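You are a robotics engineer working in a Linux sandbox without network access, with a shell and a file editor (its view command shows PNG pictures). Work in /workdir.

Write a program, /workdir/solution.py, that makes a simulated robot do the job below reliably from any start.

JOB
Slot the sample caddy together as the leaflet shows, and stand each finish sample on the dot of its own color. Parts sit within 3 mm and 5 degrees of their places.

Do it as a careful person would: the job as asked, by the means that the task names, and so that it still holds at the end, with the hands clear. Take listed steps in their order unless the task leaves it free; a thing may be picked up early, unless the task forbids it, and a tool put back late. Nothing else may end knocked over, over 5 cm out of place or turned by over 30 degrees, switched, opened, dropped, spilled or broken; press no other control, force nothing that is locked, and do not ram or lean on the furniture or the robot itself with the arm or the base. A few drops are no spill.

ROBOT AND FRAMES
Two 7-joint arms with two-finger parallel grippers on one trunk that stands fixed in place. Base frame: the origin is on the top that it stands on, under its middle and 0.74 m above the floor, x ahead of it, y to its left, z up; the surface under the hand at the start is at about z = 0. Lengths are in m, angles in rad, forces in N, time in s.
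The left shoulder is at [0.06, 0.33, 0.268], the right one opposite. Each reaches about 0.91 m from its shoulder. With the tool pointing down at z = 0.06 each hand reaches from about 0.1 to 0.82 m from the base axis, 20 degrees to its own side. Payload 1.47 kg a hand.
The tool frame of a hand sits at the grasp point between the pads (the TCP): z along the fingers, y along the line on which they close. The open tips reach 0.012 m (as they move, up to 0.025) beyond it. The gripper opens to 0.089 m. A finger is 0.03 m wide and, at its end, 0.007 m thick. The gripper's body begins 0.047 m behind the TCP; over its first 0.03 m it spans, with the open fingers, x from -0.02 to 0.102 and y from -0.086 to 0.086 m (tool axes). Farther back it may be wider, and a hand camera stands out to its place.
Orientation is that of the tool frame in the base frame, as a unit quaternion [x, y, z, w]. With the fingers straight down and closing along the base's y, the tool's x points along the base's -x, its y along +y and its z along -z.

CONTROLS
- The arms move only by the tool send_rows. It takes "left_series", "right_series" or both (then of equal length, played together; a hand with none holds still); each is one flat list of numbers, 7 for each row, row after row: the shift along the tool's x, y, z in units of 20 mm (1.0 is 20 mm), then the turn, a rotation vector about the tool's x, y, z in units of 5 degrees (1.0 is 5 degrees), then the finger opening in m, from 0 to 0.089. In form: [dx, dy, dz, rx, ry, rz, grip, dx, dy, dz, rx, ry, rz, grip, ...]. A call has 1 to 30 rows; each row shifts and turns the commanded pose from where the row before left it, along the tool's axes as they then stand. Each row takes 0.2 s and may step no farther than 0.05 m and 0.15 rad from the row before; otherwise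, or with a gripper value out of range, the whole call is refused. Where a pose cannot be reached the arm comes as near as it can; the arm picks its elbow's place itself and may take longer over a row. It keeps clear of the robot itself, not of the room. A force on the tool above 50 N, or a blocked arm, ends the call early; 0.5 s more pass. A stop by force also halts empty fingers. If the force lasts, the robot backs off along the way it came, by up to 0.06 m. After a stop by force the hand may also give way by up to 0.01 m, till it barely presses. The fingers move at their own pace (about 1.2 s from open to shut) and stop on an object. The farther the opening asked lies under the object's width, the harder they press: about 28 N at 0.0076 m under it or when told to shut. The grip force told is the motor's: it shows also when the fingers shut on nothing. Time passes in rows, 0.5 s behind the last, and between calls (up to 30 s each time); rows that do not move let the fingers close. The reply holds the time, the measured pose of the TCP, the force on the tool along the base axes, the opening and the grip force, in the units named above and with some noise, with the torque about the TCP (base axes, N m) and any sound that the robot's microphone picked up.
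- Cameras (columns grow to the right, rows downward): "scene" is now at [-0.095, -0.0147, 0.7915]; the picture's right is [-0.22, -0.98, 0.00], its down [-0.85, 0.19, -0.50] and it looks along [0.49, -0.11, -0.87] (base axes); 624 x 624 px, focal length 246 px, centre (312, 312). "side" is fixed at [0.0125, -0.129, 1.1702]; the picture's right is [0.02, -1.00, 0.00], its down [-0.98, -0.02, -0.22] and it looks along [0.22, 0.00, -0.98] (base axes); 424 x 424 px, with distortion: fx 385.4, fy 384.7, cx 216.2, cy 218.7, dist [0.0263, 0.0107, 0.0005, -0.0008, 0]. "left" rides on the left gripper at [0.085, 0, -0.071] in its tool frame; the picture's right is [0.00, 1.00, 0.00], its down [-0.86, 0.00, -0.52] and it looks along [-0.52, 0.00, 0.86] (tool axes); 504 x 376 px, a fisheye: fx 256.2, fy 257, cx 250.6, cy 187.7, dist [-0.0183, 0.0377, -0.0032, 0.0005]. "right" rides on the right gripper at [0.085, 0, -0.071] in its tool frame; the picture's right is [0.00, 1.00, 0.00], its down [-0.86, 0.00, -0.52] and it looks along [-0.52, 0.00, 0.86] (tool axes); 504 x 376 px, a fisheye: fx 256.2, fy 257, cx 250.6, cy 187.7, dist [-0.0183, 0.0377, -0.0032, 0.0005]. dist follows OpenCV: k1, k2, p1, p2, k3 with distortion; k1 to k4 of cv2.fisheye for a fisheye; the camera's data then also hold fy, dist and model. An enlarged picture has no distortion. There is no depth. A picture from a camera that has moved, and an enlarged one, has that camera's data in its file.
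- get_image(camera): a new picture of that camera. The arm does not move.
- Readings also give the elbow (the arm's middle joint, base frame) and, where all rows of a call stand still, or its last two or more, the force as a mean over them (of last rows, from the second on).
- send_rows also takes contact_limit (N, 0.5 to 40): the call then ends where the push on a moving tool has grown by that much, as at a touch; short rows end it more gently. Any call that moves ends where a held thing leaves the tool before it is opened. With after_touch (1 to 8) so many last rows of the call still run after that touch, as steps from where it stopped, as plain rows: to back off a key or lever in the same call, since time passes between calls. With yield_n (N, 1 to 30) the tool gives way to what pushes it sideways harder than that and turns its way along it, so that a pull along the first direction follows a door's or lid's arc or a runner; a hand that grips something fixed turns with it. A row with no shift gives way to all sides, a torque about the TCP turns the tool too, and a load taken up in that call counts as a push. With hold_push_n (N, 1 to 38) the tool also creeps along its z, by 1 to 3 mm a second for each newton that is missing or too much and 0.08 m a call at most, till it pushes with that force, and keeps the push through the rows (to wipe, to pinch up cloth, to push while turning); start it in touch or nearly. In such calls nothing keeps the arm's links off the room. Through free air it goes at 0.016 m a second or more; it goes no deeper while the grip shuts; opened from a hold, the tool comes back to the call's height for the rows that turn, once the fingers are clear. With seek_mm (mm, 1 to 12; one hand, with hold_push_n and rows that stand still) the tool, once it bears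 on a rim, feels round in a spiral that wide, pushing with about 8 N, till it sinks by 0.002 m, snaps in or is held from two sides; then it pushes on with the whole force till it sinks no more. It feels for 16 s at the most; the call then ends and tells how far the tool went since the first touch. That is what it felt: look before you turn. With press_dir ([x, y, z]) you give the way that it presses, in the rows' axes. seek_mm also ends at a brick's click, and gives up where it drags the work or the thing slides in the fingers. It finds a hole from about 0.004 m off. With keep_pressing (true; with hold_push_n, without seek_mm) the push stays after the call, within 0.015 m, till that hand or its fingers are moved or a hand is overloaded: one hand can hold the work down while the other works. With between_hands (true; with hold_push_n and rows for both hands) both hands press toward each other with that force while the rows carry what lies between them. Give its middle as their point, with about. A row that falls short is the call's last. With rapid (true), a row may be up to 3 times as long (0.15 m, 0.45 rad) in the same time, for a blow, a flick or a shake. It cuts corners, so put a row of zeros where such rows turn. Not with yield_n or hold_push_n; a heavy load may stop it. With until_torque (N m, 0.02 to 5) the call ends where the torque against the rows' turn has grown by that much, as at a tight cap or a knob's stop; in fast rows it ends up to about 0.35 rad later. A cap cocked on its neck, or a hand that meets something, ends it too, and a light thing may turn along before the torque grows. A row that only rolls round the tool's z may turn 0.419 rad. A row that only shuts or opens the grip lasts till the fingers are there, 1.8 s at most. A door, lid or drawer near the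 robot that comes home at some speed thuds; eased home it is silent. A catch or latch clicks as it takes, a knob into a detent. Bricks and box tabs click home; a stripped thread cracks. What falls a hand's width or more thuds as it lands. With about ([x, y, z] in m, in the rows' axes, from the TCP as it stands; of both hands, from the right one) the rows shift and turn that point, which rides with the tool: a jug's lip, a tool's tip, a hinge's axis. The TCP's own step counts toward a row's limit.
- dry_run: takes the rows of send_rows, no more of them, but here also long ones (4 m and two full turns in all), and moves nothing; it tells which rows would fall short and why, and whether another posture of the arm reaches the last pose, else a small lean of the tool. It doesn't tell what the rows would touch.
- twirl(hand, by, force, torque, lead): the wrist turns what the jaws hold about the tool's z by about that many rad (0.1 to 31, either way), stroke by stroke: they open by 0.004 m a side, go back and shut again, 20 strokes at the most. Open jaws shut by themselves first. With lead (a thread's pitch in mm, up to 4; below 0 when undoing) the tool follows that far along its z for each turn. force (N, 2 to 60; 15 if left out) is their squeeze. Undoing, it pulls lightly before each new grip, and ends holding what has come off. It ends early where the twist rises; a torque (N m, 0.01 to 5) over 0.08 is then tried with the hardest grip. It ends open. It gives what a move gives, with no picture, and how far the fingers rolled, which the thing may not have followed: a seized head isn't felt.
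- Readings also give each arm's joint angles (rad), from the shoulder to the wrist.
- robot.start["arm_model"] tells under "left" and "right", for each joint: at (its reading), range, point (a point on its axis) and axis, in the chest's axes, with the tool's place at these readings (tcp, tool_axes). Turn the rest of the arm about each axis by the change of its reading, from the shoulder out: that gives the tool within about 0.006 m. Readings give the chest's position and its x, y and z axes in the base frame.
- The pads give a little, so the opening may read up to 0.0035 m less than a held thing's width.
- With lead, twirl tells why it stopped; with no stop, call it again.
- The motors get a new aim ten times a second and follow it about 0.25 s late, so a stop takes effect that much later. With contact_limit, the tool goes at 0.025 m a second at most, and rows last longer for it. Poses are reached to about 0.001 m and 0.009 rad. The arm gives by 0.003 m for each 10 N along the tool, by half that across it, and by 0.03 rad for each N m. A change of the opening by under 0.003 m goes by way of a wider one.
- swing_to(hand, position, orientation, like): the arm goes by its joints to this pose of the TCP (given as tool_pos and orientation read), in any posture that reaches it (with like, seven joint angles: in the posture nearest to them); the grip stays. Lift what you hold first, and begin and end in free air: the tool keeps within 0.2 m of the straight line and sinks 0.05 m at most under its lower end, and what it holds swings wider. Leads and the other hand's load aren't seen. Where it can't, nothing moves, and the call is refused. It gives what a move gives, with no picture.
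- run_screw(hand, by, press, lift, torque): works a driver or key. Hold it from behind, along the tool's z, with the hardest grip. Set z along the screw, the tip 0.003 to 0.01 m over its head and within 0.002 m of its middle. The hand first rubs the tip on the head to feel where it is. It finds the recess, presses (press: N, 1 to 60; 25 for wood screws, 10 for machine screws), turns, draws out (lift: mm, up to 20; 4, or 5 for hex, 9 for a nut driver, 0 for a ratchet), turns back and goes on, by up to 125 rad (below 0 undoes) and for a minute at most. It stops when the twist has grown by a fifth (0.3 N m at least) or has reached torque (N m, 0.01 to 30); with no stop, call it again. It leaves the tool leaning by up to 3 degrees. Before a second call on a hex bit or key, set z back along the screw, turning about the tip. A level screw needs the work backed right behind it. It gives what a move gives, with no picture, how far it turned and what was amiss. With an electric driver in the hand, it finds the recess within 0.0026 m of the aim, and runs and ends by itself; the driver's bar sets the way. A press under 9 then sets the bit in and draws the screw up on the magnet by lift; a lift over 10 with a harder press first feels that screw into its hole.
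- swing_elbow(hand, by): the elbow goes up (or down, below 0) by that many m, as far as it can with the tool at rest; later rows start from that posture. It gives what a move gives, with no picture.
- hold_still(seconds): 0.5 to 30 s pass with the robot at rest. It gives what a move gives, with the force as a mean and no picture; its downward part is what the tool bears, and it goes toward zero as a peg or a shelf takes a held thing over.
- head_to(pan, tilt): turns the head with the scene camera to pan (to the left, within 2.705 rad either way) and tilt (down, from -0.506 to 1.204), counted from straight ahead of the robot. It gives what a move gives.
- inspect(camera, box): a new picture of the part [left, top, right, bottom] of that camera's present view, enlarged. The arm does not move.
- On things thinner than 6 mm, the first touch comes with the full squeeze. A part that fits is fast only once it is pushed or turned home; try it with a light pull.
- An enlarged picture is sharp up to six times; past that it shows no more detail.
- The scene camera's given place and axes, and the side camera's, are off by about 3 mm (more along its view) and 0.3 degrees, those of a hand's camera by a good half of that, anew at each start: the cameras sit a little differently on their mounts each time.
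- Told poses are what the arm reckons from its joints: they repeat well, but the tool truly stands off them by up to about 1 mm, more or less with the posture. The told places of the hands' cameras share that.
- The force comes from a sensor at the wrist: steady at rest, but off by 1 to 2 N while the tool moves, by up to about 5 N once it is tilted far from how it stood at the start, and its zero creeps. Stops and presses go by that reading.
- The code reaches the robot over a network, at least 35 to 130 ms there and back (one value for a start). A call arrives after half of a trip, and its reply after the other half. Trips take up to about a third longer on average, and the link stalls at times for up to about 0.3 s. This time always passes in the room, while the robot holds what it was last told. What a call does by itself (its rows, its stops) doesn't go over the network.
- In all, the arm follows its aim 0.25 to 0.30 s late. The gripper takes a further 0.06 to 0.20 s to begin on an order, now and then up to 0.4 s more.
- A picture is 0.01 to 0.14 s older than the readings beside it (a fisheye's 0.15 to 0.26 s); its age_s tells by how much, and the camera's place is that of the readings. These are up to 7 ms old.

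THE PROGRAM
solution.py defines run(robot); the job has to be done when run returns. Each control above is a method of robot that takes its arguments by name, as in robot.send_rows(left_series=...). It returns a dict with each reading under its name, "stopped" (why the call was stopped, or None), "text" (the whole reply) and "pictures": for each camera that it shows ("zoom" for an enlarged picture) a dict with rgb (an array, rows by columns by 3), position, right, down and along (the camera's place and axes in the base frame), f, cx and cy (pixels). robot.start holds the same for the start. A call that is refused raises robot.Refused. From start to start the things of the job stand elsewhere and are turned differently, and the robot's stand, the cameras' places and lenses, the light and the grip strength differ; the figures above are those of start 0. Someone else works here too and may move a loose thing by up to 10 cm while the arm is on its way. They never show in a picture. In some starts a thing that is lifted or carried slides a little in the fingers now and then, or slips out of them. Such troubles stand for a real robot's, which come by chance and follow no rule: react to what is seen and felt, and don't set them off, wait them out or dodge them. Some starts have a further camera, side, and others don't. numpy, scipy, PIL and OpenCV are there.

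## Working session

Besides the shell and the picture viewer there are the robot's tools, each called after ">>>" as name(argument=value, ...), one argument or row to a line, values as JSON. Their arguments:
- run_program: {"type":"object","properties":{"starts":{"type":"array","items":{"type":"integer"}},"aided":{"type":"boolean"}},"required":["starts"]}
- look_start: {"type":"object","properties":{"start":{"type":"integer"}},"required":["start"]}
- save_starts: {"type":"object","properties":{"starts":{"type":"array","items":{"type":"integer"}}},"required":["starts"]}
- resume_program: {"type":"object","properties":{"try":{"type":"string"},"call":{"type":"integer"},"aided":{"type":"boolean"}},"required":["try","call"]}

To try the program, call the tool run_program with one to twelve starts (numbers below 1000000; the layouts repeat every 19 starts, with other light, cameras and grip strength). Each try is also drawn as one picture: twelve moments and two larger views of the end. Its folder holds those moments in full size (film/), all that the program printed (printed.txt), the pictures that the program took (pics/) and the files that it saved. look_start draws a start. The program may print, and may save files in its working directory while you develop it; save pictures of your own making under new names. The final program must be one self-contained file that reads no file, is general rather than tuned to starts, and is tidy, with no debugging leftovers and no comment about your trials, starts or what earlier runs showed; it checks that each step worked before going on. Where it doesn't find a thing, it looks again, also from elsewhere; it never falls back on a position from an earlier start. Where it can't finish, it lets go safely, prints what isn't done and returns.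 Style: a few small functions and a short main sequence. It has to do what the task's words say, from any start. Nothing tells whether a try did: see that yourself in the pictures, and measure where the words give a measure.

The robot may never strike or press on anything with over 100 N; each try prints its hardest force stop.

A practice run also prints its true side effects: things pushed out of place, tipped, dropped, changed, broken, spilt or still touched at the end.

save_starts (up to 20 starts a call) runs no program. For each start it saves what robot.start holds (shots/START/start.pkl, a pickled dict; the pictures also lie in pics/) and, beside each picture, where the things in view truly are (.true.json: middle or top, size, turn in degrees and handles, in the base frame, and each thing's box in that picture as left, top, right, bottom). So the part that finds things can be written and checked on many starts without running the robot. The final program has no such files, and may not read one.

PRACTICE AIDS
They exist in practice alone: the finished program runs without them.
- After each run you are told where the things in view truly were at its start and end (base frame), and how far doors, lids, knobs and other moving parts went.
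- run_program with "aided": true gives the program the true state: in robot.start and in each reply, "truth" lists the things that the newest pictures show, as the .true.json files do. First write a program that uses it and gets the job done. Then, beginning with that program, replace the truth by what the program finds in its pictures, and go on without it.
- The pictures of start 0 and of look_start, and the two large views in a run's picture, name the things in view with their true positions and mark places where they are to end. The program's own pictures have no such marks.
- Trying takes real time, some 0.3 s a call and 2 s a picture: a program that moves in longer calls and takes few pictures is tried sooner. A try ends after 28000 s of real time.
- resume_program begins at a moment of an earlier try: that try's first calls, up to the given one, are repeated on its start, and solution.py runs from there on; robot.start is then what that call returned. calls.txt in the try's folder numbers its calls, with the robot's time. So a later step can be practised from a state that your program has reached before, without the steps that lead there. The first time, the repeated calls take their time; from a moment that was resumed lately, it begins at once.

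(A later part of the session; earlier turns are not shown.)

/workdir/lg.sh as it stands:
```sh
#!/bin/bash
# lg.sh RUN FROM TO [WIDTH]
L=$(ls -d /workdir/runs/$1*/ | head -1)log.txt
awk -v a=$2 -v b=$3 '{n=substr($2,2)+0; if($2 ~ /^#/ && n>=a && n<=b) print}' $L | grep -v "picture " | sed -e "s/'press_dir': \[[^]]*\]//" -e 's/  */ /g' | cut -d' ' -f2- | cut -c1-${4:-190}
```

>>> run_program(
  starts=[72,73,74,75,76,77,78,79,80,81,82,83],
)

```text
start 72: the program ran to its end; ended at 357 s after 211 calls; force stops 0; side effects: none; picture: runs/031_start72/film.png
truly, at the start (base frame, m): short divider middle [0.372, 0.198, 0.036], turned -6.0 degrees; short divider middle [0.376, 0.237, 0.036], turned -6.0 degrees; short divider middle [0.38, 0.277, 0.036], turned -6.0 degrees; short divider middle [0.384, 0.317, 0.036], turned -6.0 degrees; long side middle [0.333, -0.175, 0.031], turned -6.0 degrees; long side middle [0.328, -0.22, 0.031], turned -6.0 degrees; handle panel middle [0.323, -0.265, 0.069], turned -6.0 degrees; corner clip middle [0.175, -0.175, 0.011], turned -65.0 degrees; corner clip middle [0.078, -0.154, 0.011], turned -41.0 degrees; corner clip middle [0.116, -0.224, 0.011], turned 23.0 degrees; corner clip middle [0.204, -0.39, 0.011], turned -151.0 degrees; white finish sample middle [0.442, -0.397, 0.04], turned 63.0 degrees; yellow finish sample middle [0.638, 0.277, 0.04], turned -88.0 degrees; red finish sample middle [0.524, -0.316, 0.04], turned -178.0 degrees; grey finish sample middle [0.23, 0.347, 0.04], turned -25.0 degrees; brown finish sample middle [0.514, 0.289, 0.04], turned 74.0 degrees
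truly, at the end (base frame, m): short divider middle [0.343, -0.082, 0.04], turned -6.0 degrees; short divider middle [0.35, -0.019, 0.04], turned -6.0 degrees; short divider middle [0.355, 0.045, 0.04], turned 174.0 degrees; short divider middle [0.384, 0.317, 0.036], turned -6.0 degrees; long side middle [0.333, -0.175, 0.031], turned -6.0 degrees; long side middle [0.328, -0.22, 0.031], turned -6.0 degrees; handle panel middle [0.323, -0.265, 0.069], turned -6.0 degrees; corner clip middle [0.175, -0.175, 0.011], turned -65.0 degrees; corner clip middle [0.078, -0.154, 0.011], turned -41.0 degrees; corner clip middle [0.116, -0.224, 0.011], turned 23.0 degrees; corner clip middle [0.204, -0.39, 0.011], turned -151.0 degrees; white finish sample middle [0.442, -0.397, 0.04], turned 63.0 degrees; yellow finish sample middle [0.638, 0.277, 0.04], turned -88.0 degrees; red finish sample middle [0.524, -0.316, 0.04], turned -178.0 degrees; grey finish sample middle [0.23, 0.347, 0.04], turned -25.0 degrees; brown finish sample middle [0.514, 0.289, 0.04], turned 74.0 degrees
Stopped: ENOUGH. Not placed: .
calls
[211]
cpu
54
#139 DROPPED FAILED-like short divider step 2 in swing 0.63
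#141 put FAILED the short divider has left the fingers
#147 take FAILED the short divider is not where it was
#160 find_lost_board FAILED the short divider has fallen and is not found
#172 find_lost_board FAILED the short divider has fallen and is not found
#184 find_lost_board (FAILED-like) [380.47 122.32  49.86] x [ 0.99 -0.1   0.  ] n [0.1  0.99 0.1 ]

start 73: the program ran to its end; ended at 133 s after 85 calls; force stops 0; side effects: none; picture: runs/031_start73/film.png
truly, at the start (base frame, m): short divider middle [0.422, 0.348, 0.036], turned -6.0 degrees; short divider middle [0.426, 0.387, 0.036], turned -6.0 degrees; short divider middle [0.43, 0.427, 0.036], turned -6.0 degrees; short divider middle [0.434, 0.467, 0.036], turned -6.0 degrees; long side middle [0.383, -0.025, 0.031], turned -6.0 degrees; long side middle [0.378, -0.07, 0.031], turned -6.0 degrees; handle panel middle [0.373, -0.115, 0.069], turned -6.0 degrees; corner clip middle [0.121, -0.102, 0.011], turned -163.0 degrees; corner clip middle [0.197, -0.135, 0.011], turned 102.0 degrees; corner clip middle [0.044, -0.121, 0.011], turned 145.0 degrees; corner clip middle [0.237, -0.332, 0.011], turned 52.0 degrees; white finish sample middle [0.464, -0.205, 0.04], turned -68.0 degrees; yellow finish sample middle [0.347, 0.581, 0.04], turned -165.0 degrees; red finish sample middle [0.259, 0.139, 0.04], turned -66.0 degrees; grey finish sample middle [0.565, 0.555, 0.04], turned 152.0 degrees; brown finish sample middle [0.545, 0.363, 0.04], turned 145.0 degrees
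truly, at the end (base frame, m): short divider middle [0.422, 0.348, 0.036], turned -6.0 degrees; short divider middle [0.426, 0.387, 0.036], turned -6.0 degrees; short divider middle [0.399, 0.132, 0.04], turned -6.0 degrees; short divider middle [0.392, 0.068, 0.04], turned -6.0 degrees; long side middle [0.383, -0.025, 0.031], turned -6.0 degrees; long side middle [0.378, -0.07, 0.031], turned -6.0 degrees; handle panel middle [0.373, -0.115, 0.069], turned -6.0 degrees; corner clip middle [0.121, -0.102, 0.011], turned -163.0 degrees; corner clip middle [0.197, -0.135, 0.011], turned 102.0 degrees; corner clip middle [0.044, -0.121, 0.011], turned 145.0 degrees; corner clip middle [0.237, -0.332, 0.011], turned 52.0 degrees; white finish sample middle [0.464, -0.205, 0.04], turned -68.0 degrees; yellow finish sample middle [0.347, 0.581, 0.04], turned -165.0 degrees; red finish sample middle [0.259, 0.139, 0.04], turned -66.0 degrees; grey finish sample middle [0.565, 0.555, 0.04], turned 152.0 degrees; brown finish sample middle [0.545, 0.363, 0.04], turned 145.0 degrees
Stopped: ENOUGH. Not placed: .
calls
[85]
cpu
18
#78 DROPPED FAILED-like short divider step 1 from 76

start 74: the program ran to its end; ended at 439 s after 257 calls; force stops 0; side effects: none; picture: runs/031_start74/film.png
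truly, at the start (base frame, m): short divider middle [0.372, 0.248, 0.036], turned -6.0 degrees; short divider middle [0.376, 0.287, 0.036], turned -6.0 degrees; short divider middle [0.38, 0.327, 0.036], turned -6.0 degrees; short divider middle [0.384, 0.367, 0.036], turned -6.0 degrees; long side middle [0.333, -0.125, 0.031], turned -6.0 degrees; long side middle [0.328, -0.17, 0.031], turned -6.0 degrees; handle panel middle [0.323, -0.215, 0.069], turned -6.0 degrees; corner clip middle [0.122, -0.16, 0.011], turned 141.0 degrees; corner clip middle [0.21, -0.059, 0.011], turned -168.0 degrees; corner clip middle [0.233, -0.322, 0.011], turned 174.0 degrees; corner clip middle [0.171, -0.242, 0.011], turned 126.0 degrees; white finish sample middle [0.3, -0.333, 0.04], turned -74.0 degrees; yellow finish sample middle [0.251, 0.386, 0.04], turned -127.0 degrees; red finish sample middle [0.481, -0.358, 0.04], turned -47.0 degrees; grey finish sample middle [0.499, 0.246, 0.04], turned -164.0 degrees; brown finish sample middle [0.498, 0.028, 0.04], turned 157.0 degrees
truly, at the end (base frame, m): short divider middle [0.342, -0.032, 0.04], turned -6.0 degrees; short divider middle [0.35, 0.031, 0.04], turned -6.0 degrees; short divider middle [0.356, 0.095, 0.04], turned -6.0 degrees; short divider middle [0.363, 0.159, 0.04], turned 174.0 degrees; long side middle [0.333, -0.125, 0.031], turned -6.0 degrees; long side middle [0.328, -0.17, 0.031], turned -6.0 degrees; handle panel middle [0.323, -0.215, 0.069], turned -6.0 degrees; corner clip middle [0.122, -0.16, 0.011], turned 141.0 degrees; corner clip middle [0.21, -0.059, 0.011], turned -168.0 degrees; corner clip middle [0.233, -0.322, 0.011], turned 174.0 degrees; corner clip middle [0.171, -0.242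, 0.011], turned 126.0 degrees; white finish sample middle [0.3, -0.333, 0.04], turned -74.0 degrees; yellow finish sample middle [0.251, 0.386, 0.04], turned -127.0 degrees; red finish sample middle [0.481, -0.358, 0.04], turned -47.0 degrees; grey finish sample middle [0.499, 0.246, 0.04], turned -164.0 degrees; brown finish sample middle [0.498, 0.028, 0.04], turned 157.0 degrees
Stopped: ENOUGH. Not placed: .
calls
[257]
cpu
54
#168 DROPPED FAILED-like short divider step 3 from 116
#178 is_seated no (FAILED-like)
#182 take FAILED the short divider is not where it was
#194 find_lost_board (FAILED-like) [360.37 128.16  23.5 ] x [ 0.99 -0.11  0.  ] n [-0.01 -0.04  1.  
#201 push_aside done (FAILED-like)
#214 find_lost_board (FAILED-like) [301.9  133.79  23.68] x [ 0.99 -0.1   0.  ] n [-0.   -0.01  1.

start 75: the program ran to its end; ended at 473 s after 298 calls; force stops 0; side effects: none; picture: runs/031_start75/film.png
truly, at the start (base frame, m): short divider middle [0.372, 0.298, 0.036], turned -6.0 degrees; short divider middle [0.376, 0.337, 0.036], turned -6.0 degrees; short divider middle [0.38, 0.377, 0.036], turned -6.0 degrees; short divider middle [0.384, 0.417, 0.036], turned -6.0 degrees; long side middle [0.333, -0.075, 0.031], turned -6.0 degrees; long side middle [0.328, -0.12, 0.031], turned -6.0 degrees; handle panel middle [0.323, -0.165, 0.069], turned -6.0 degrees; corner clip middle [0.127, -0.151, 0.011], turned 100.0 degrees; corner clip middle [0.115, -0.22, 0.011], turned -165.0 degrees; corner clip middle [0.13, 0.033, 0.011], turned 94.0 degrees; corner clip middle [0.12, -0.1, 0.011], turned 26.0 degrees; white finish sample middle [0.446, -0.224, 0.04], turned 80.0 degrees; yellow finish sample middle [0.529, 0.407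, 0.04], turned 97.0 degrees; red finish sample middle [0.186, 0.057, 0.04], turned 163.0 degrees; grey finish sample middle [0.25, 0.428, 0.04], turned 15.0 degrees; brown finish sample middle [0.497, 0.269, 0.04], turned -107.0 degrees
truly, at the end (base frame, m): short divider middle [0.363, 0.209, 0.04], turned -6.0 degrees; short divider middle [0.356, 0.145, 0.04], turned -6.0 degrees; short divider middle [0.35, 0.084, 0.04], turned -6.0 degrees; short divider middle [0.343, 0.018, 0.04], turned -6.0 degrees; long side middle [0.437, 0.067, 0.045], turned -4.0 degrees; long side middle [0.328, -0.12, 0.031], turned -6.0 degrees; handle panel middle [0.323, -0.165, 0.069], turned -6.0 degrees; corner clip middle [0.127, -0.151, 0.011], turned 100.0 degrees; corner clip middle [0.115, -0.22, 0.011], turned -165.0 degrees; corner clip middle [0.13, 0.033, 0.011], turned 94.0 degrees; corner clip middle [0.12, -0.1, 0.011], turned 26.0 degrees; white finish sample middle [0.446, -0.224, 0.04], turned 80.0 degrees; yellow finish sample middle [0.529, 0.407, 0.04], turned 97.0 degrees; red finish sample middle [0.186, 0.057, 0.04], turned 163.0 degrees; grey finish sample middle [0.25, 0.428, 0.04], turned 15.0 degrees; brown finish sample middle [0.497, 0.269, 0.04], turned -107.0 degrees
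Stopped: the long side has fallen and is not found. Not placed: long side, long side, handle panel, corner clip, corner clip, corner clip, corner clip, finish sample, finish sample, finish sample, finish sample, finish sample, finish sample.
calls
[298]
cpu
74
#167 DROPPED FAILED-like long side step 4 in swing 0.51
#169 put FAILED the long side has left the fingers
#174 take FAILED the long side is not where it was
#187 find_lost_board FAILED the long side has fallen and is not found
#201 find_lost_board FAILED the long side has fallen and is not found
#213 find_lost_board FAILED the long side has fallen and is not found
#225 find_lost_board FAILED the long side has fallen and is not found
#237 find_lost_board FAILED the long side has fallen and is not found
#249 find_lost_board FAILED the long side has fallen and is not found

start 76: the program ran to its end; ended at 357 s after 205 calls; force stops 0; side effects: none; picture: runs/031_start76/film.png
truly, at the start (base frame, m): short divider middle [0.372, 0.048, 0.036], turned -6.0 degrees; short divider middle [0.376, 0.087, 0.036], turned -6.0 degrees; short divider middle [0.38, 0.127, 0.036], turned -6.0 degrees; short divider middle [0.384, 0.167, 0.036], turned -6.0 degrees; long side middle [0.333, -0.325, 0.031], turned -6.0 degrees; long side middle [0.328, -0.37, 0.031], turned -6.0 degrees; handle panel middle [0.323, -0.415, 0.069], turned -6.0 degrees; corner clip middle [0.179, -0.102, 0.011], turned 117.0 degrees; corner clip middle [0.223, -0.62, 0.011], turned -20.0 degrees; corner clip middle [0.175, -0.18, 0.011], turned 96.0 degrees; corner clip middle [0.368, -0.478, 0.011], turned -131.0 degrees; white finish sample middle [0.504, -0.585, 0.04], turned -4.0 degrees; yellow finish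 sample middle [0.16, 0.026, 0.04], turned -25.0 degrees; red finish sample middle [0.499, -0.391, 0.04], turned 50.0 degrees; grey finish sample middle [0.315, 0.342, 0.04], turned 100.0 degrees; brown finish sample middle [0.507, -0.04, 0.04], turned -85.0 degrees
truly, at the end (base frame, m): short divider middle [0.342, -0.232, 0.04], turned -6.0 degrees; short divider middle [0.348, -0.169, 0.04], turned -6.0 degrees; short divider middle [0.355, -0.105, 0.04], turned -6.0 degrees; short divider middle [0.361, -0.041, 0.04], turned 174.0 degrees; long side middle [0.333, -0.325, 0.031], turned -6.0 degrees; long side middle [0.328, -0.37, 0.031], turned -6.0 degrees; handle panel middle [0.323, -0.415, 0.069], turned -6.0 degrees; corner clip middle [0.179, -0.102, 0.011], turned 117.0 degrees; corner clip middle [0.223, -0.62, 0.011], turned -20.0 degrees; corner clip middle [0.175, -0.18, 0.011], turned 96.0 degrees; corner clip middle [0.368, -0.478, 0.011], turned -131.0 degrees; white finish sample middle [0.504, -0.585, 0.04], turned -4.0 degrees; yellow finish sample middle [0.16, 0.026, 0.04], turned -25.0 degrees; red finish sample middle [0.499, -0.391, 0.04], turned 50.0 degrees; grey finish sample middle [0.315, 0.342, 0.04], turned 100.0 degrees; brown finish sample middle [0.507, -0.04, 0.04], turned -85.0 degrees
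Stopped: ENOUGH. Not placed: .
calls
[205]
cpu
32
#139 DROPPED FAILED-like short divider step 3 in swing 0.17
#141 put FAILED the short divider has left the fingers
#146 take FAILED the short divider is not where it was
#158 find_lost_board (FAILED-like) [388.02 123.78  28.1 ] x [-0.99  0.14  0.  ] n [-0.   -0.01  1.

start 77: the program ran to its end; ended at 241 s after 155 calls; force stops 0; side effects: none; picture: runs/031_start77/film.png
truly, at the start (base frame, m): short divider middle [0.372, -0.002, 0.036], turned -6.0 degrees; short divider middle [0.376, 0.037, 0.036], turned -6.0 degrees; short divider middle [0.38, 0.077, 0.036], turned -6.0 degrees; short divider middle [0.384, 0.117, 0.036], turned -6.0 degrees; long side middle [0.333, -0.375, 0.031], turned -6.0 degrees; long side middle [0.328, -0.42, 0.031], turned -6.0 degrees; handle panel middle [0.323, -0.465, 0.069], turned -6.0 degrees; corner clip middle [0.15, -0.205, 0.011], turned -72.0 degrees; corner clip middle [0.12, -0.506, 0.011], turned -1.0 degrees; corner clip middle [0.051, -0.222, 0.011], turned -9.0 degrees; corner clip middle [0.155, -0.431, 0.011], turned 42.0 degrees; white finish sample middle [0.463, -0.536, 0.04], turned 110.0 degrees; yellow finish sample middle [0.12, 0.003, 0.04], turned -12.0 degrees; red finish sample middle [0.501, -0.288, 0.04], turned -163.0 degrees; grey finish sample middle [0.247, -0.004, 0.04], turned 89.0 degrees; brown finish sample middle [0.494, -0.145, 0.04], turned 92.0 degrees
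truly, at the end (base frame, m): short divider middle [0.344, -0.283, 0.04], turned -6.0 degrees; short divider middle [0.349, -0.219, 0.04], turned -6.0 degrees; short divider middle [0.356, -0.155, 0.04], turned -6.0 degrees; short divider middle [0.363, -0.091, 0.04], turned -6.0 degrees; long side middle [0.333, -0.375, 0.031], turned -6.0 degrees; long side middle [0.328, -0.42, 0.031], turned -6.0 degrees; handle panel middle [0.323, -0.465, 0.069], turned -6.0 degrees; corner clip middle [0.15, -0.205, 0.011], turned -72.0 degrees; corner clip middle [0.12, -0.506, 0.011], turned -1.0 degrees; corner clip middle [0.051, -0.222, 0.011], turned -9.0 degrees; corner clip middle [0.155, -0.431, 0.011], turned 42.0 degrees; white finish sample middle [0.463, -0.536, 0.04], turned 110.0 degrees; yellow finish sample middle [0.12, 0.003, 0.04], turned -12.0 degrees; red finish sample middle [0.501, -0.288, 0.04], turned -163.0 degrees; grey finish sample middle [0.247, -0.004, 0.04], turned 89.0 degrees; brown finish sample middle [0.494, -0.145, 0.04], turned 92.0 degrees
Stopped: ENOUGH. Not placed: .
calls
[155]
cpu
26
#148 DROPPED FAILED-like short divider step 3 from 120

start 78: the program ran to its end; ended at 533 s after 279 calls; force stops 0; side effects: none; picture: runs/031_start78/film.png
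truly, at the start (base frame, m): short divider middle [0.372, 0.398, 0.036], turned -6.0 degrees; short divider middle [0.376, 0.437, 0.036], turned -6.0 degrees; short divider middle [0.38, 0.477, 0.036], turned -6.0 degrees; short divider middle [0.384, 0.517, 0.036], turned -6.0 degrees; long side middle [0.333, 0.025, 0.031], turned -6.0 degrees; long side middle [0.328, -0.02, 0.031], turned -6.0 degrees; handle panel middle [0.323, -0.065, 0.069], turned -6.0 degrees; corner clip middle [0.205, 0.106, 0.011], turned -94.0 degrees; corner clip middle [0.302, -0.113, 0.011], turned 159.0 degrees; corner clip middle [0.088, 0.005, 0.011], turned -12.0 degrees; corner clip middle [0.176, 0.048, 0.011], turned -173.0 degrees; white finish sample middle [0.431, -0.247, 0.04], turned 158.0 degrees; yellow finish sample middle [0.553, 0.617, 0.04], turned 113.0 degrees; red finish sample middle [0.493, 0.154, 0.04], turned -17.0 degrees; grey finish sample middle [0.389, 0.653, 0.04], turned 125.0 degrees; brown finish sample middle [0.518, 0.478, 0.04], turned -168.0 degrees
truly, at the end (base frame, m): short divider middle [0.372, 0.397, 0.036], turned -6.0 degrees; short divider middle [0.356, 0.245, 0.04], turned 174.0 degrees; short divider middle [0.349, 0.182, 0.04], turned 174.0 degrees; short divider middle [0.343, 0.118, 0.04], turned -6.0 degrees; long side middle [0.333, 0.025, 0.031], turned -6.0 degrees; long side middle [0.328, -0.02, 0.031], turned -6.0 degrees; handle panel middle [0.323, -0.065, 0.069], turned -6.0 degrees; corner clip middle [0.205, 0.106, 0.011], turned -94.0 degrees; corner clip middle [0.302, -0.113, 0.011], turned 159.0 degrees; corner clip middle [0.088, 0.005, 0.011], turned -12.0 degrees; corner clip middle [0.176, 0.048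, 0.011], turned -173.0 degrees; white finish sample middle [0.431, -0.247, 0.04], turned 158.0 degrees; yellow finish sample middle [0.553, 0.617, 0.04], turned 113.0 degrees; red finish sample middle [0.493, 0.154, 0.04], turned -17.0 degrees; grey finish sample middle [0.389, 0.653, 0.04], turned 125.0 degrees; brown finish sample middle [0.518, 0.478, 0.04], turned -168.0 degrees
Stopped: ENOUGH. Not placed: .
calls
[279]
cpu
51
#106 DROPPED FAILED-like short divider step 2 from 77
#116 is_seated no (FAILED-like)
#142 lower FAILED the short divider does not go in
#143 put FAILED the short divider does not go in
#158 lower FAILED the short divider does not go in
#159 put FAILED the short divider does not go in
#174 lower FAILED the short divider does not go in
#175 put FAILED the short divider does not go in
#190 lower FAILED the short divider does not go in

start 79: the program ran to its end; ended at 330 s after 185 calls; force stops 0; side effects: none; picture: runs/031_start79/film.png
truly, at the start (base frame, m): short divider middle [0.372, 0.298, 0.036], turned -6.0 degrees; short divider middle [0.376, 0.337, 0.036], turned -6.0 degrees; short divider middle [0.38, 0.377, 0.036], turned -6.0 degrees; short divider middle [0.384, 0.417, 0.036], turned -6.0 degrees; long side middle [0.333, -0.075, 0.031], turned -6.0 degrees; long side middle [0.328, -0.12, 0.031], turned -6.0 degrees; handle panel middle [0.323, -0.165, 0.069], turned -6.0 degrees; corner clip middle [0.195, 0.058, 0.011], turned 117.0 degrees; corner clip middle [0.16, -0.042, 0.011], turned -54.0 degrees; corner clip middle [0.132, -0.145, 0.011], turned -25.0 degrees; corner clip middle [0.13, -0.232, 0.011], turned 122.0 degrees; white finish sample middle [0.272, -0.272, 0.04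], turned -57.0 degrees; yellow finish sample middle [0.339, 0.508, 0.04], turned 89.0 degrees; red finish sample middle [0.511, -0.199, 0.04], turned 30.0 degrees; grey finish sample middle [0.21, 0.13, 0.04], turned 101.0 degrees; brown finish sample middle [0.5, 0.131, 0.04], turned 95.0 degrees
truly, at the end (base frame, m): short divider middle [0.372, 0.298, 0.036], turned -6.0 degrees; short divider middle [0.376, 0.337, 0.036], turned -6.0 degrees; short divider middle [0.349, 0.082, 0.04], turned -6.0 degrees; short divider middle [0.343, 0.018, 0.04], turned -6.0 degrees; long side middle [0.333, -0.075, 0.031], turned -6.0 degrees; long side middle [0.328, -0.12, 0.031], turned -6.0 degrees; handle panel middle [0.323, -0.165, 0.069], turned -6.0 degrees; corner clip middle [0.195, 0.058, 0.011], turned 117.0 degrees; corner clip middle [0.16, -0.042, 0.011], turned -54.0 degrees; corner clip middle [0.132, -0.145, 0.011], turned -25.0 degrees; corner clip middle [0.13, -0.232, 0.011], turned 122.0 degrees; white finish sample middle [0.272, -0.272, 0.04], turned -57.0 degrees; yellow finish sample middle [0.339, 0.508, 0.04], turned 89.0 degrees; red finish sample middle [0.511, -0.199, 0.04], turned 30.0 degrees; grey finish sample middle [0.21, 0.13, 0.04], turned 101.0 degrees; brown finish sample middle [0.5, 0.131, 0.04], turned 95.0 degrees
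Stopped: ENOUGH. Not placed: .
calls
[185]
cpu
51
#77 DROPPED FAILED-like short divider step 1 from 82
#87 is_seated no (FAILED-like)
#91 take FAILED the short divider is not where it was
#103 find_lost_board (FAILED-like) [346.49  54.81  22.8 ] x [ 0.99 -0.12  0.  ] n [-0. -0.  1.]
#110 push_aside done (FAILED-like)
#124 find_lost_board (FAILED-like) [346.23  54.45  23.17] x [ 0.99 -0.11 -0.01] n [ 0.01 -0.    1.  
#130 push_aside done (FAILED-like)
#142 find_lost_board (FAILED-like) [395.98  49.04  23.59] x [ 0.99 -0.11 -0.  ] n [ 0.   -0.01  1.

start 80: the program ran to its end; ended at 269 s after 175 calls; force stops 0; side effects: none; picture: runs/031_start80/film.png
truly, at the start (base frame, m): short divider middle [0.372, 0.298, 0.036], turned -6.0 degrees; short divider middle [0.376, 0.337, 0.036], turned -6.0 degrees; short divider middle [0.38, 0.377, 0.036], turned -6.0 degrees; short divider middle [0.384, 0.417, 0.036], turned -6.0 degrees; long side middle [0.333, -0.075, 0.031], turned -6.0 degrees; long side middle [0.328, -0.12, 0.031], turned -6.0 degrees; handle panel middle [0.323, -0.165, 0.069], turned -6.0 degrees; corner clip middle [0.082, -0.078, 0.011], turned -39.0 degrees; corner clip middle [0.023, -0.196, 0.011], turned 89.0 degrees; corner clip middle [0.138, -0.205, 0.011], turned -159.0 degrees; corner clip middle [0.221, -0.021, 0.011], turned -65.0 degrees; white finish sample middle [0.254, -0.298, 0.04], turned 30.0 degrees; yellow finish sample middle [0.199, 0.592, 0.04], turned -60.0 degrees; red finish sample middle [0.499, -0.019, 0.04], turned -180.0 degrees; grey finish sample middle [0.634, 0.49, 0.04], turned 46.0 degrees; brown finish sample middle [0.53, -0.169, 0.04], turned 129.0 degrees
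truly, at the end (base frame, m): short divider middle [0.343, 0.018, 0.04], turned -6.0 degrees; short divider middle [0.349, 0.082, 0.04], turned -6.0 degrees; short divider middle [0.356, 0.145, 0.04], turned -6.0 degrees; short divider middle [0.363, 0.209, 0.04], turned -6.0 degrees; long side middle [0.407, 0.108, 0.045], turned 84.0 degrees; long side middle [0.328, -0.12, 0.031], turned -6.0 degrees; handle panel middle [0.323, -0.165, 0.069], turned -6.0 degrees; corner clip middle [0.082, -0.078, 0.011], turned -39.0 degrees; corner clip middle [0.023, -0.196, 0.011], turned 89.0 degrees; corner clip middle [0.138, -0.205, 0.011], turned -159.0 degrees; corner clip middle [0.221, -0.021, 0.011], turned -65.0 degrees; white finish sample middle [0.254, -0.298, 0.04], turned 30.0 degrees; yellow finish sample middle [0.199, 0.592, 0.04], turned -60.0 degrees; red finish sample middle [0.499, -0.019, 0.04], turned -180.0 degrees; grey finish sample middle [0.634, 0.49, 0.04], turned 46.0 degrees; brown finish sample middle [0.53, -0.169, 0.04], turned 129.0 degrees
Stopped: ENOUGH. Not placed: .
calls
[175]
cpu
24
#168 DROPPED FAILED-like long side step 4 from 75

start 81: the program ran to its end; ended at 702 s after 374 calls; force stops 0; side effects: none; picture: runs/031_start81/film.png
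truly, at the start (base frame, m): short divider middle [0.372, 0.198, 0.036], turned -6.0 degrees; short divider middle [0.376, 0.237, 0.036], turned -6.0 degrees; short divider middle [0.38, 0.277, 0.036], turned -6.0 degrees; short divider middle [0.384, 0.317, 0.036], turned -6.0 degrees; long side middle [0.333, -0.175, 0.031], turned -6.0 degrees; long side middle [0.328, -0.22, 0.031], turned -6.0 degrees; handle panel middle [0.323, -0.265, 0.069], turned -6.0 degrees; corner clip middle [0.057, -0.191, 0.011], turned -169.0 degrees; corner clip middle [0.18, -0.281, 0.011], turned -82.0 degrees; corner clip middle [0.195, -0.454, 0.011], turned -152.0 degrees; corner clip middle [0.203, -0.386, 0.011], turned 46.0 degrees; white finish sample middle [0.477, -0.293, 0.04], turned 4.0 degrees; yellow finish sample middle [0.233, 0.276, 0.04], turned 75.0 degrees; red finish sample middle [0.488, -0.196, 0.04], turned 85.0 degrees; grey finish sample middle [0.302, 0.41, 0.04], turned -3.0 degrees; brown finish sample middle [0.598, 0.261, 0.04], turned 43.0 degrees
truly, at the end (base frame, m): short divider middle [0.343, -0.082, 0.04], turned -6.0 degrees; short divider middle [0.349, -0.018, 0.04], turned -6.0 degrees; short divider middle [0.356, 0.045, 0.04], turned -6.0 degrees; short divider middle [0.363, 0.109, 0.04], turned -6.0 degrees; long side middle [0.411, -0.141, 0.013], turned -6.0 degrees; long side middle [0.328, -0.22, 0.031], turned -6.0 degrees; handle panel middle [0.323, -0.265, 0.069], turned -6.0 degrees; corner clip middle [0.057, -0.191, 0.011], turned -169.0 degrees; corner clip middle [0.18, -0.281, 0.011], turned -82.0 degrees; corner clip middle [0.195, -0.454, 0.011], turned -152.0 degrees; corner clip middle [0.203, -0.386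, 0.011], turned 46.0 degrees; white finish sample middle [0.477, -0.293, 0.04], turned 4.0 degrees; yellow finish sample middle [0.233, 0.276, 0.04], turned 75.0 degrees; red finish sample middle [0.488, -0.196, 0.04], turned 85.0 degrees; grey finish sample middle [0.302, 0.41, 0.04], turned -3.0 degrees; brown finish sample middle [0.598, 0.261, 0.04], turned 43.0 degrees
Stopped: the long side lies where it cannot be taken. Not placed: long side, long side, handle panel, corner clip, corner clip, corner clip, corner clip, finish sample, finish sample, finish sample, finish sample, finish sample, finish sample.
calls
[374]
cpu
110
#158 DROPPED FAILED-like long side step 4 in swing 0.37
#160 put FAILED the long side has left the fingers
#164 take FAILED the long side is not where it was
#178 find_lost_board (FAILED-like) [ 331.68 -131.38   14.32] x [-0.99  0.11 -0.  ] n [-0.05 -0.43  0
#186 push_aside done (FAILED-like)
#200 find_lost_board (FAILED-like) [ 341.03 -134.67   13.41] x [-0.99  0.1  -0.  ] n [-0.04 -0.41  0
#208 push_aside done (FAILED-like)
#222 find_lost_board (FAILED-like) [ 351.02 -135.61   13.77] x [-0.99  0.1  -0.  ] n [-0.05 -0.41  0
#230 push_aside done (FAILED-like)

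start 82: the program ran to its end; ended at 450 s after 259 calls; force stops 0; side effects: none; picture: runs/031_start82/film.png
truly, at the start (base frame, m): short divider middle [0.422, 0.348, 0.036], turned -6.0 degrees; short divider middle [0.426, 0.387, 0.036], turned -6.0 degrees; short divider middle [0.43, 0.427, 0.036], turned -6.0 degrees; short divider middle [0.434, 0.467, 0.036], turned -6.0 degrees; long side middle [0.383, -0.025, 0.031], turned -6.0 degrees; long side middle [0.378, -0.07, 0.031], turned -6.0 degrees; handle panel middle [0.373, -0.115, 0.069], turned -6.0 degrees; corner clip middle [0.137, -0.061, 0.011], turned 108.0 degrees; corner clip middle [0.121, 0.095, 0.011], turned 53.0 degrees; corner clip middle [0.199, 0.086, 0.011], turned 16.0 degrees; corner clip middle [0.134, -0.243, 0.011], turned -124.0 degrees; white finish sample middle [0.338, -0.225, 0.04], turned -99.0 degrees; yellow finish sample middle [0.556, 0.495, 0.04], turned 108.0 degrees; red finish sample middle [0.55, -0.023, 0.04], turned 24.0 degrees; grey finish sample middle [0.252, 0.422, 0.04], turned -31.0 degrees; brown finish sample middle [0.547, 0.12, 0.04], turned 147.0 degrees
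truly, at the end (base frame, m): short divider middle [0.393, 0.068, 0.04], turned -6.0 degrees; short divider middle [0.4, 0.131, 0.04], turned -6.0 degrees; short divider middle [0.406, 0.195, 0.04], turned 174.0 degrees; short divider middle [0.434, 0.467, 0.036], turned -6.0 degrees; long side middle [0.383, -0.025, 0.031], turned -6.0 degrees; long side middle [0.378, -0.07, 0.031], turned -6.0 degrees; handle panel middle [0.373, -0.115, 0.069], turned -6.0 degrees; corner clip middle [0.137, -0.061, 0.011], turned 108.0 degrees; corner clip middle [0.121, 0.095, 0.011], turned 53.0 degrees; corner clip middle [0.199, 0.086, 0.011], turned 16.0 degrees; corner clip middle [0.134, -0.243, 0.011], turned -124.0 degrees; white finish sample middle [0.338, -0.225, 0.04], turned -99.0 degrees; yellow finish sample middle [0.556, 0.495, 0.04], turned 108.0 degrees; red finish sample middle [0.55, -0.023, 0.04], turned 24.0 degrees; grey finish sample middle [0.252, 0.422, 0.04], turned -31.0 degrees; brown finish sample middle [0.547, 0.12, 0.04], turned 147.0 degrees
Stopped: ENOUGH. Not placed: .
calls
[251]
cpu
58
#110 DROPPED FAILED-like short divider step 2 from 141
#120 is_seated no (FAILED-like)
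#126 take FAILED the short divider is not where it was
#139 find_lost_board (FAILED-like) [411.79 238.41  23.03] x [-0.99  0.1  -0.01] n [-0.    0.02  1.  
#152 REFUSED (FAILED-like) swing_to {'hand': 'right', 'position': [0.355, 0.251, 0.324], 'like': [0.
#152 hand_over FAILED swing_to was refused: it found no way there; nothing moved
#152 REFUSED (FAILED-like) swing_to {'hand': 'right', 'position': [0.541, -0.069, 0.389], 'like': [0
#152 REFUSED (FAILED-like) swing_to {'hand': 'right', 'position': [0.324, 0.139, 0.326], 'like': [0.
#171 find_lost_board (FAILED-like) [411.47 237.97  23.51] x [-0.99  0.1  -0.  ] n [-0.    0.01  1.

start 83: the program ran to its end; ended at 383 s after 229 calls; force stops 0; side effects: none; picture: runs/031_start83/film.png
truly, at the start (base frame, m): short divider middle [0.372, 0.298, 0.036], turned -6.0 degrees; short divider middle [0.376, 0.337, 0.036], turned -6.0 degrees; short divider middle [0.38, 0.377, 0.036], turned -6.0 degrees; short divider middle [0.384, 0.417, 0.036], turned -6.0 degrees; long side middle [0.333, -0.075, 0.031], turned -6.0 degrees; long side middle [0.328, -0.12, 0.031], turned -6.0 degrees; handle panel middle [0.323, -0.165, 0.069], turned -6.0 degrees; corner clip middle [0.142, 0.035, 0.011], turned 22.0 degrees; corner clip middle [0.304, -0.315, 0.011], turned 70.0 degrees; corner clip middle [0.271, -0.241, 0.011], turned -91.0 degrees; corner clip middle [0.056, 0.074, 0.011], turned 101.0 degrees; white finish sample middle [0.073, -0.077, 0.04], turned 126.0 degrees; yellow finish sample middle [0.506, 0.487, 0.04], turned -4.0 degrees; red finish sample middle [0.406, -0.275, 0.04], turned -37.0 degrees; grey finish sample middle [0.059, 0.202, 0.04], turned 22.0 degrees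; brown finish sample middle [0.547, 0.293, 0.04], turned -140.0 degrees
truly, at the end (base frame, m): short divider middle [0.342, 0.018, 0.04], turned -6.0 degrees; short divider middle [0.349, 0.082, 0.04], turned -6.0 degrees; short divider middle [0.356, 0.145, 0.04], turned -6.0 degrees; short divider middle [0.363, 0.209, 0.04], turned -6.0 degrees; long side middle [0.407, 0.107, 0.045], turned 84.0 degrees; long side middle [0.328, -0.12, 0.031], turned -6.0 degrees; handle panel middle [0.323, -0.165, 0.069], turned -6.0 degrees; corner clip middle [0.142, 0.035, 0.011], turned 22.0 degrees; corner clip middle [0.304, -0.315, 0.011], turned 70.0 degrees; corner clip middle [0.271, -0.241, 0.011], turned -91.0 degrees; corner clip middle [0.056, 0.074, 0.011], turned 101.0 degrees; white finish sample middle [0.073, -0.077, 0.04], turned 126.0 degrees; yellow finish sample middle [0.506, 0.487, 0.04], turned -4.0 degrees; red finish sample middle [0.406, -0.275, 0.04], turned -37.0 degrees; grey finish sample middle [0.059, 0.202, 0.04], turned 22.0 degrees; brown finish sample middle [0.547, 0.293, 0.04], turned -140.0 degrees
Stopped: ENOUGH. Not placed: .
calls
[228]
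cpu
44
#165 DROPPED FAILED-like long side step 4 in swing 0.07
#167 put FAILED the long side has left the fingers
#172 take FAILED the long side is not where it was
#185 find_lost_board (FAILED-like) [353.43 -30.28  25.84] x [-1.   -0.07  0.01] n [0.01 0.06 1.  ]
#196 REFUSED (FAILED-like) swing_to {'hand': 'right', 'position': [0.499, 0.033, 0.406], 'like': [0.
#196 hand_over FAILED swing_to was refused: it found no way there; nothing moved
```

```bash
cd /workdir; grep -h -B1 REFUSED runs/03[01]_start*/log.txt | sed -e 's/  */ /g' | cut -d' ' -f2- | cut -c1-250 | head -20; ./lg.sh 031_start78 116 145 200 | grep -E "plan|measure_held|line_up|send_rows|SLID|locate" | cut -c1-185
```

```text
#208 swing_to left 330.6 [400.5 -67. 307.4] F [0.7, 0.1, -0.5] gap 0.05 26.6 
#208 REFUSED (FAILED-like) swing_to {'hand': 'left', 'position': [0.4, -0.068, 0.42], 'like': [0.137, 0.023, 0.264, 1.931, 1.339, 1.513, 2.204], 'orientation': [0.373, 0.689, -0.62, 0.038]} it found no way there; nothing moved
--
#152 send_rows right 259.4 [439.8 238.2 194.3] F [0.2, 0.4, -0.1] gap 0.0598 22.9 
#152 REFUSED (FAILED-like) swing_to {'hand': 'right', 'position': [0.355, 0.251, 0.324], 'like': [0.753, 0.528, 0.157, 1.237, 0.682, 1.349, 1.553], 'orientation': [0.856, -0.367, -0.338, -0.137]} it found no way there; nothing moved
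#152 hand_over FAILED swing_to was refused: it found no way there; nothing moved
#152 REFUSED (FAILED-like) swing_to {'hand': 'right', 'position': [0.541, -0.069, 0.389], 'like': [0.16, 0.286, -0.111, 1.573, 1.132, 1.703, 1.202], 'orientation': [0.676, -0.49, -0.448, -0.319]} it found no way there; nothing moved
#152 hand_over FAILED swing_to was refused: it found no way there; nothing moved
#152 REFUSED (FAILED-like) swing_to {'hand': 'right', 'position': [0.324, 0.139, 0.326], 'like': [0.877, 0.392, -0.224, 1.448, 0.888, 1.748, 0.027], 'orientation': [0.861, 0.259, -0.317, -0.301]} it found no way there; nothing moved
--
#184 send_rows right 323.0 [439.9 237. 194.5] F [-0.1, 0.1, 0.3] gap 0.0598 22.8 
#184 REFUSED (FAILED-like) swing_to {'hand': 'right', 'position': [0.419, 0.127, 0.3], 'like': [0.763, 0.4, -0.12, 1.405, 0.646, 1.49, 0.07], 'orientation': [0.927, 0.225, -0.168, -0.248]} it found no way there; nothing moved
#184 hand_over FAILED swing_to was refused: it found no way there; nothing moved
#184 REFUSED (FAILED-like) swing_to {'hand': 'right', 'position': [0.376, 0.215, 0.356], 'like': [0.472, 0.611, 0.554, 1.069, 0.377, 1.495, 1.622], 'orientation': [0.884, -0.327, -0.316, -0.113]} it found no way there; nothing moved
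#184 hand_over FAILED swing_to was refused: it found no way there; nothing moved
#184 REFUSED (FAILED-like) swing_to {'hand': 'right', 'position': [0.508, 0.076, 0.347], 'like': [0.384, 0.45, 0.142, 1.244, 0.613, 1.512, -0.126], 'orientation': [0.904, 0.271, -0.093, -0.318]} it found no way there; nothing moved
--
#217 send_rows right 388.3 [439. 236.9 193.9] F [-0.1, 0.1, 0.1] gap 0.0598 23.4 
#217 REFUSED (FAILED-like) swing_to {'hand': 'right', 'position': [0.55, 0.064, 0.349], 'like': [-0.21, 0.365, 0.742, 1.639, 0.832, 1.04, 1.118], 'orientation': [0.763, -0.434, -0.298, -0.374]} it found no way there; nothing moved
#217 hand_over FAILED swing_to was refused: it found no way there; nothing moved
#116 locate caddy [351.59 213.8 19.89 -0.11 0.06 -5.82] share 0.87 shown 0.95 close 0.80 moved [-0.09 -0.14 -0.11 -0.11 0.05 -0.02]
#116 locate short divider [351.08 245.72 17.71 -0.19 1.53 174.01] share 0.16 shown 0.67 close 0.21 moved [ 3.73 0.3 -8.12 0.89 0.23 -0.17]
#116 plan short divider at [371.48 398.11 36. ] tipped 0 axis [ 0. -0. 1.] arm left grip [-0. 0. 45. 0. 0. 0.] q [-0.46 -0.53 0.21 2.53 0.12 1.14 2.71] cost 12 
#118 send_rows left 185.1 [360.1 298.1 225.6] F [0.4, -0.4, 0.6] gap 0.0241 0.0 
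#121 send_rows left 188.1 [371.8 398. 225.5] F [0.2, -0.8, 0.6] gap 0.0241 0.1 
#122 send_rows left 193.5 [371. 397.4 105. ] F [0.2, -0.6, 0.9] gap 0.0241 0.2 {'contact_limit': 6} 
#125 send_rows left 197.2 [371.4 397. 60. ] F [0.2, -0.4, 0.4] gap 0.0241 0.0 {'contact_limit': 6} 
#126 send_rows left 198.6 [371.5 397. 61.1] F [0.3, 0.4, 0.5] gap 0.0059 27.3 
#127 send_rows left 200.4 [370.9 397. 225.8] F [0.3, -0.8, 0.5] gap 0.0059 27.1 
#131 refine measure_held short divider [355.15 245.64 180.04 -0.14 -0.01 174.17] share 0.91 shown 0.89 close 0.70 moved [ 0.21 -0.12 0.03 0.02 0.03 -0. ]
#131 line_up tool off home [ -0.78 1.12 -160.03 0.35 0.16 0.02] lag [ 0.04 0.64 -0.7 0.23 -0.01 0.03]
#132 send_rows left 212.2 [355.3 245.3 81.9] F [0.3, -0.6, 0.1] gap 0.0059 27.3 {'contact_limit': 6} 
#135 refine measure_held short divider [355.38 245.72 35.92 -0.16 -0.02 174.16] share 0.91 shown 0.90 close 0.74 moved [ 0.19 -0.12 0.02 0.02 0.03 -0.04]
#135 line_up tool off home [ -0.29 0.76 -16.24 0.46 0.25 0.02] lag [ 0.04 0.36 -0.14 0.35 0.16 0.02]
#136 send_rows left 214.6 [355.7 245.4 81.1] F [0.0, -0.3, 1.4] gap 0.0059 27.1 {'contact_limit': 8} stopped in row 2 (left hand): touch 
#137 send_rows left 218.3 [357. 245.3 80.9] F [-1.6, -0.5, 9.2] gap 0.0059 27.2 {'hold_push_n': 10, } 
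#138 send_rows left 219.1 [355.6 246. 81.1] F [0.8, -1.0, 0.7] gap 0.0059 26.9 
#139 send_rows left 220.1 [355.4 246.1 81.1] F [0.0, -0.8, 1.2] gap 0.0059 27.9 {'contact_limit': 8} stopped in row 1 (left hand): touch 
#140 send_rows left 237.5 [356. 242.3 80.5] F [2.6, -1.0, 6.2] gap 0.0059 27.4 {'hold_push_n': 10, , 'seek_mm': 3} the left tool went since the first touch: [0.0001, -0.0036, -0.0003]
#141 send_rows left 238.3 [352.9 243.6 81.1] F [0.5, -0.7, 1.2] gap 0.0059 27.4 
#142 send_rows left 239.4 [353.9 243.5 81. ] F [0.5, -0.3, 1.2] gap 0.0059 27.9 {'contact_limit': 8} stopped in row 1 (left hand): touch 
#143 send_rows left 241.0 [351.7 243. 225.3] F [0.1, -0.9, 0.3] gap 0.0059 27.2 
```

```bash
cd /workdir; grep -A6 "^def let_go" view/src_027/p6_work.py | head -8; grep -E "plan |REFUSED|swing_to" runs/031_start82/log.txt | awk '{n=substr($2,2)+0; if(n>=139 && n<=228) print}' | grep -v "hand_over" | sed -e 's/  */ /g' -e "s/REFUSED (FAILED-like) swing_to {'hand': 'right', /REF /" -e "s/, 'orientation.*//" -e 's/ F .*//' -e 's/ tipped.*grip.* q / q /' | cut -d' ' -f2- | cut -c1-150 | awk '/plan|REF/ || ($0 ~ /swing/ && prev ~ /plan|REF/) {print} {prev=$0}'; cat runs/031_start82/pics/*.json 2>/dev/null | head -0; ls runs/031_start82 | grep -v -E "look|state"
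```

```text
def let_go(cell, way):
    way.arm.move(opening=way.grip.release)
    way.arm.load = None
    cell.loose.append(way.thing)


def put(cell, taken):
#139 plan short divider at [411.79 238.41 23.03] q [ 0.98 0.91 0.01 0.79 -0.02 1.46 -2.05] cost 14 
#140 swing_to left 235.2 [606.1 140.2 780.8]
#152 REF 'position': [0.355, 0.251, 0.324], 'like': [0.753, 0.528, 0.157, 1.237, 0.682, 1.349, 1.553]
#152 REF 'position': [0.541, -0.069, 0.389], 'like': [0.16, 0.286, -0.111, 1.573, 1.132, 1.703, 1.202]
#152 REF 'position': [0.324, 0.139, 0.326], 'like': [0.877, 0.392, -0.224, 1.448, 0.888, 1.748, 0.027]
#153 swing_to right 264.5 [439.6 239.2 194.3]
#171 plan short divider at [411.47 237.97 23.51] q [ 1.03 0.87 -0.11 0.85 0.08 1.43 -2.09] cost 10 
#172 swing_to left 301.4 [606.3 140.2 779.8]
#184 REF 'position': [0.419, 0.127, 0.3], 'like': [0.763, 0.4, -0.12, 1.405, 0.646, 1.49, 0.07]
#184 REF 'position': [0.376, 0.215, 0.356], 'like': [0.472, 0.611, 0.554, 1.069, 0.377, 1.495, 1.622]
#184 REF 'position': [0.508, 0.076, 0.347], 'like': [0.384, 0.45, 0.142, 1.244, 0.613, 1.512, -0.126]
#185 swing_to right 327.9 [439.4 237.9 193.1]
#204 plan short divider at [411.58 238.88 23.27] q [ 0.98 0.87 0.02 0.85 -0.02 1.43 -2.05] cost 6 
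#205 swing_to left 366.5 [605.1 139.5 781. ]
#217 REF 'position': [0.55, 0.064, 0.349], 'like': [-0.21, 0.365, 0.742, 1.639, 0.832, 1.04, 1.118]
#217 REF 'position': [0.383, 0.201, 0.369], 'like': [0.542, 0.586, 0.311, 1.065, 0.657, 1.594, 0.067]
#218 swing_to right 397.1 [368.3 -24. 313.8]
#219 plan short divider at [ 300. -100. 270.] q [ 1.18 0.07 -0.08 1.47 0.01 1.59 -1.65] cost 40 
#220 swing_to left 404.6 [ 281.2 -108.2 394.7]
calls.txt
film
film.png
log.txt
pics
printed.txt
solution.py
```

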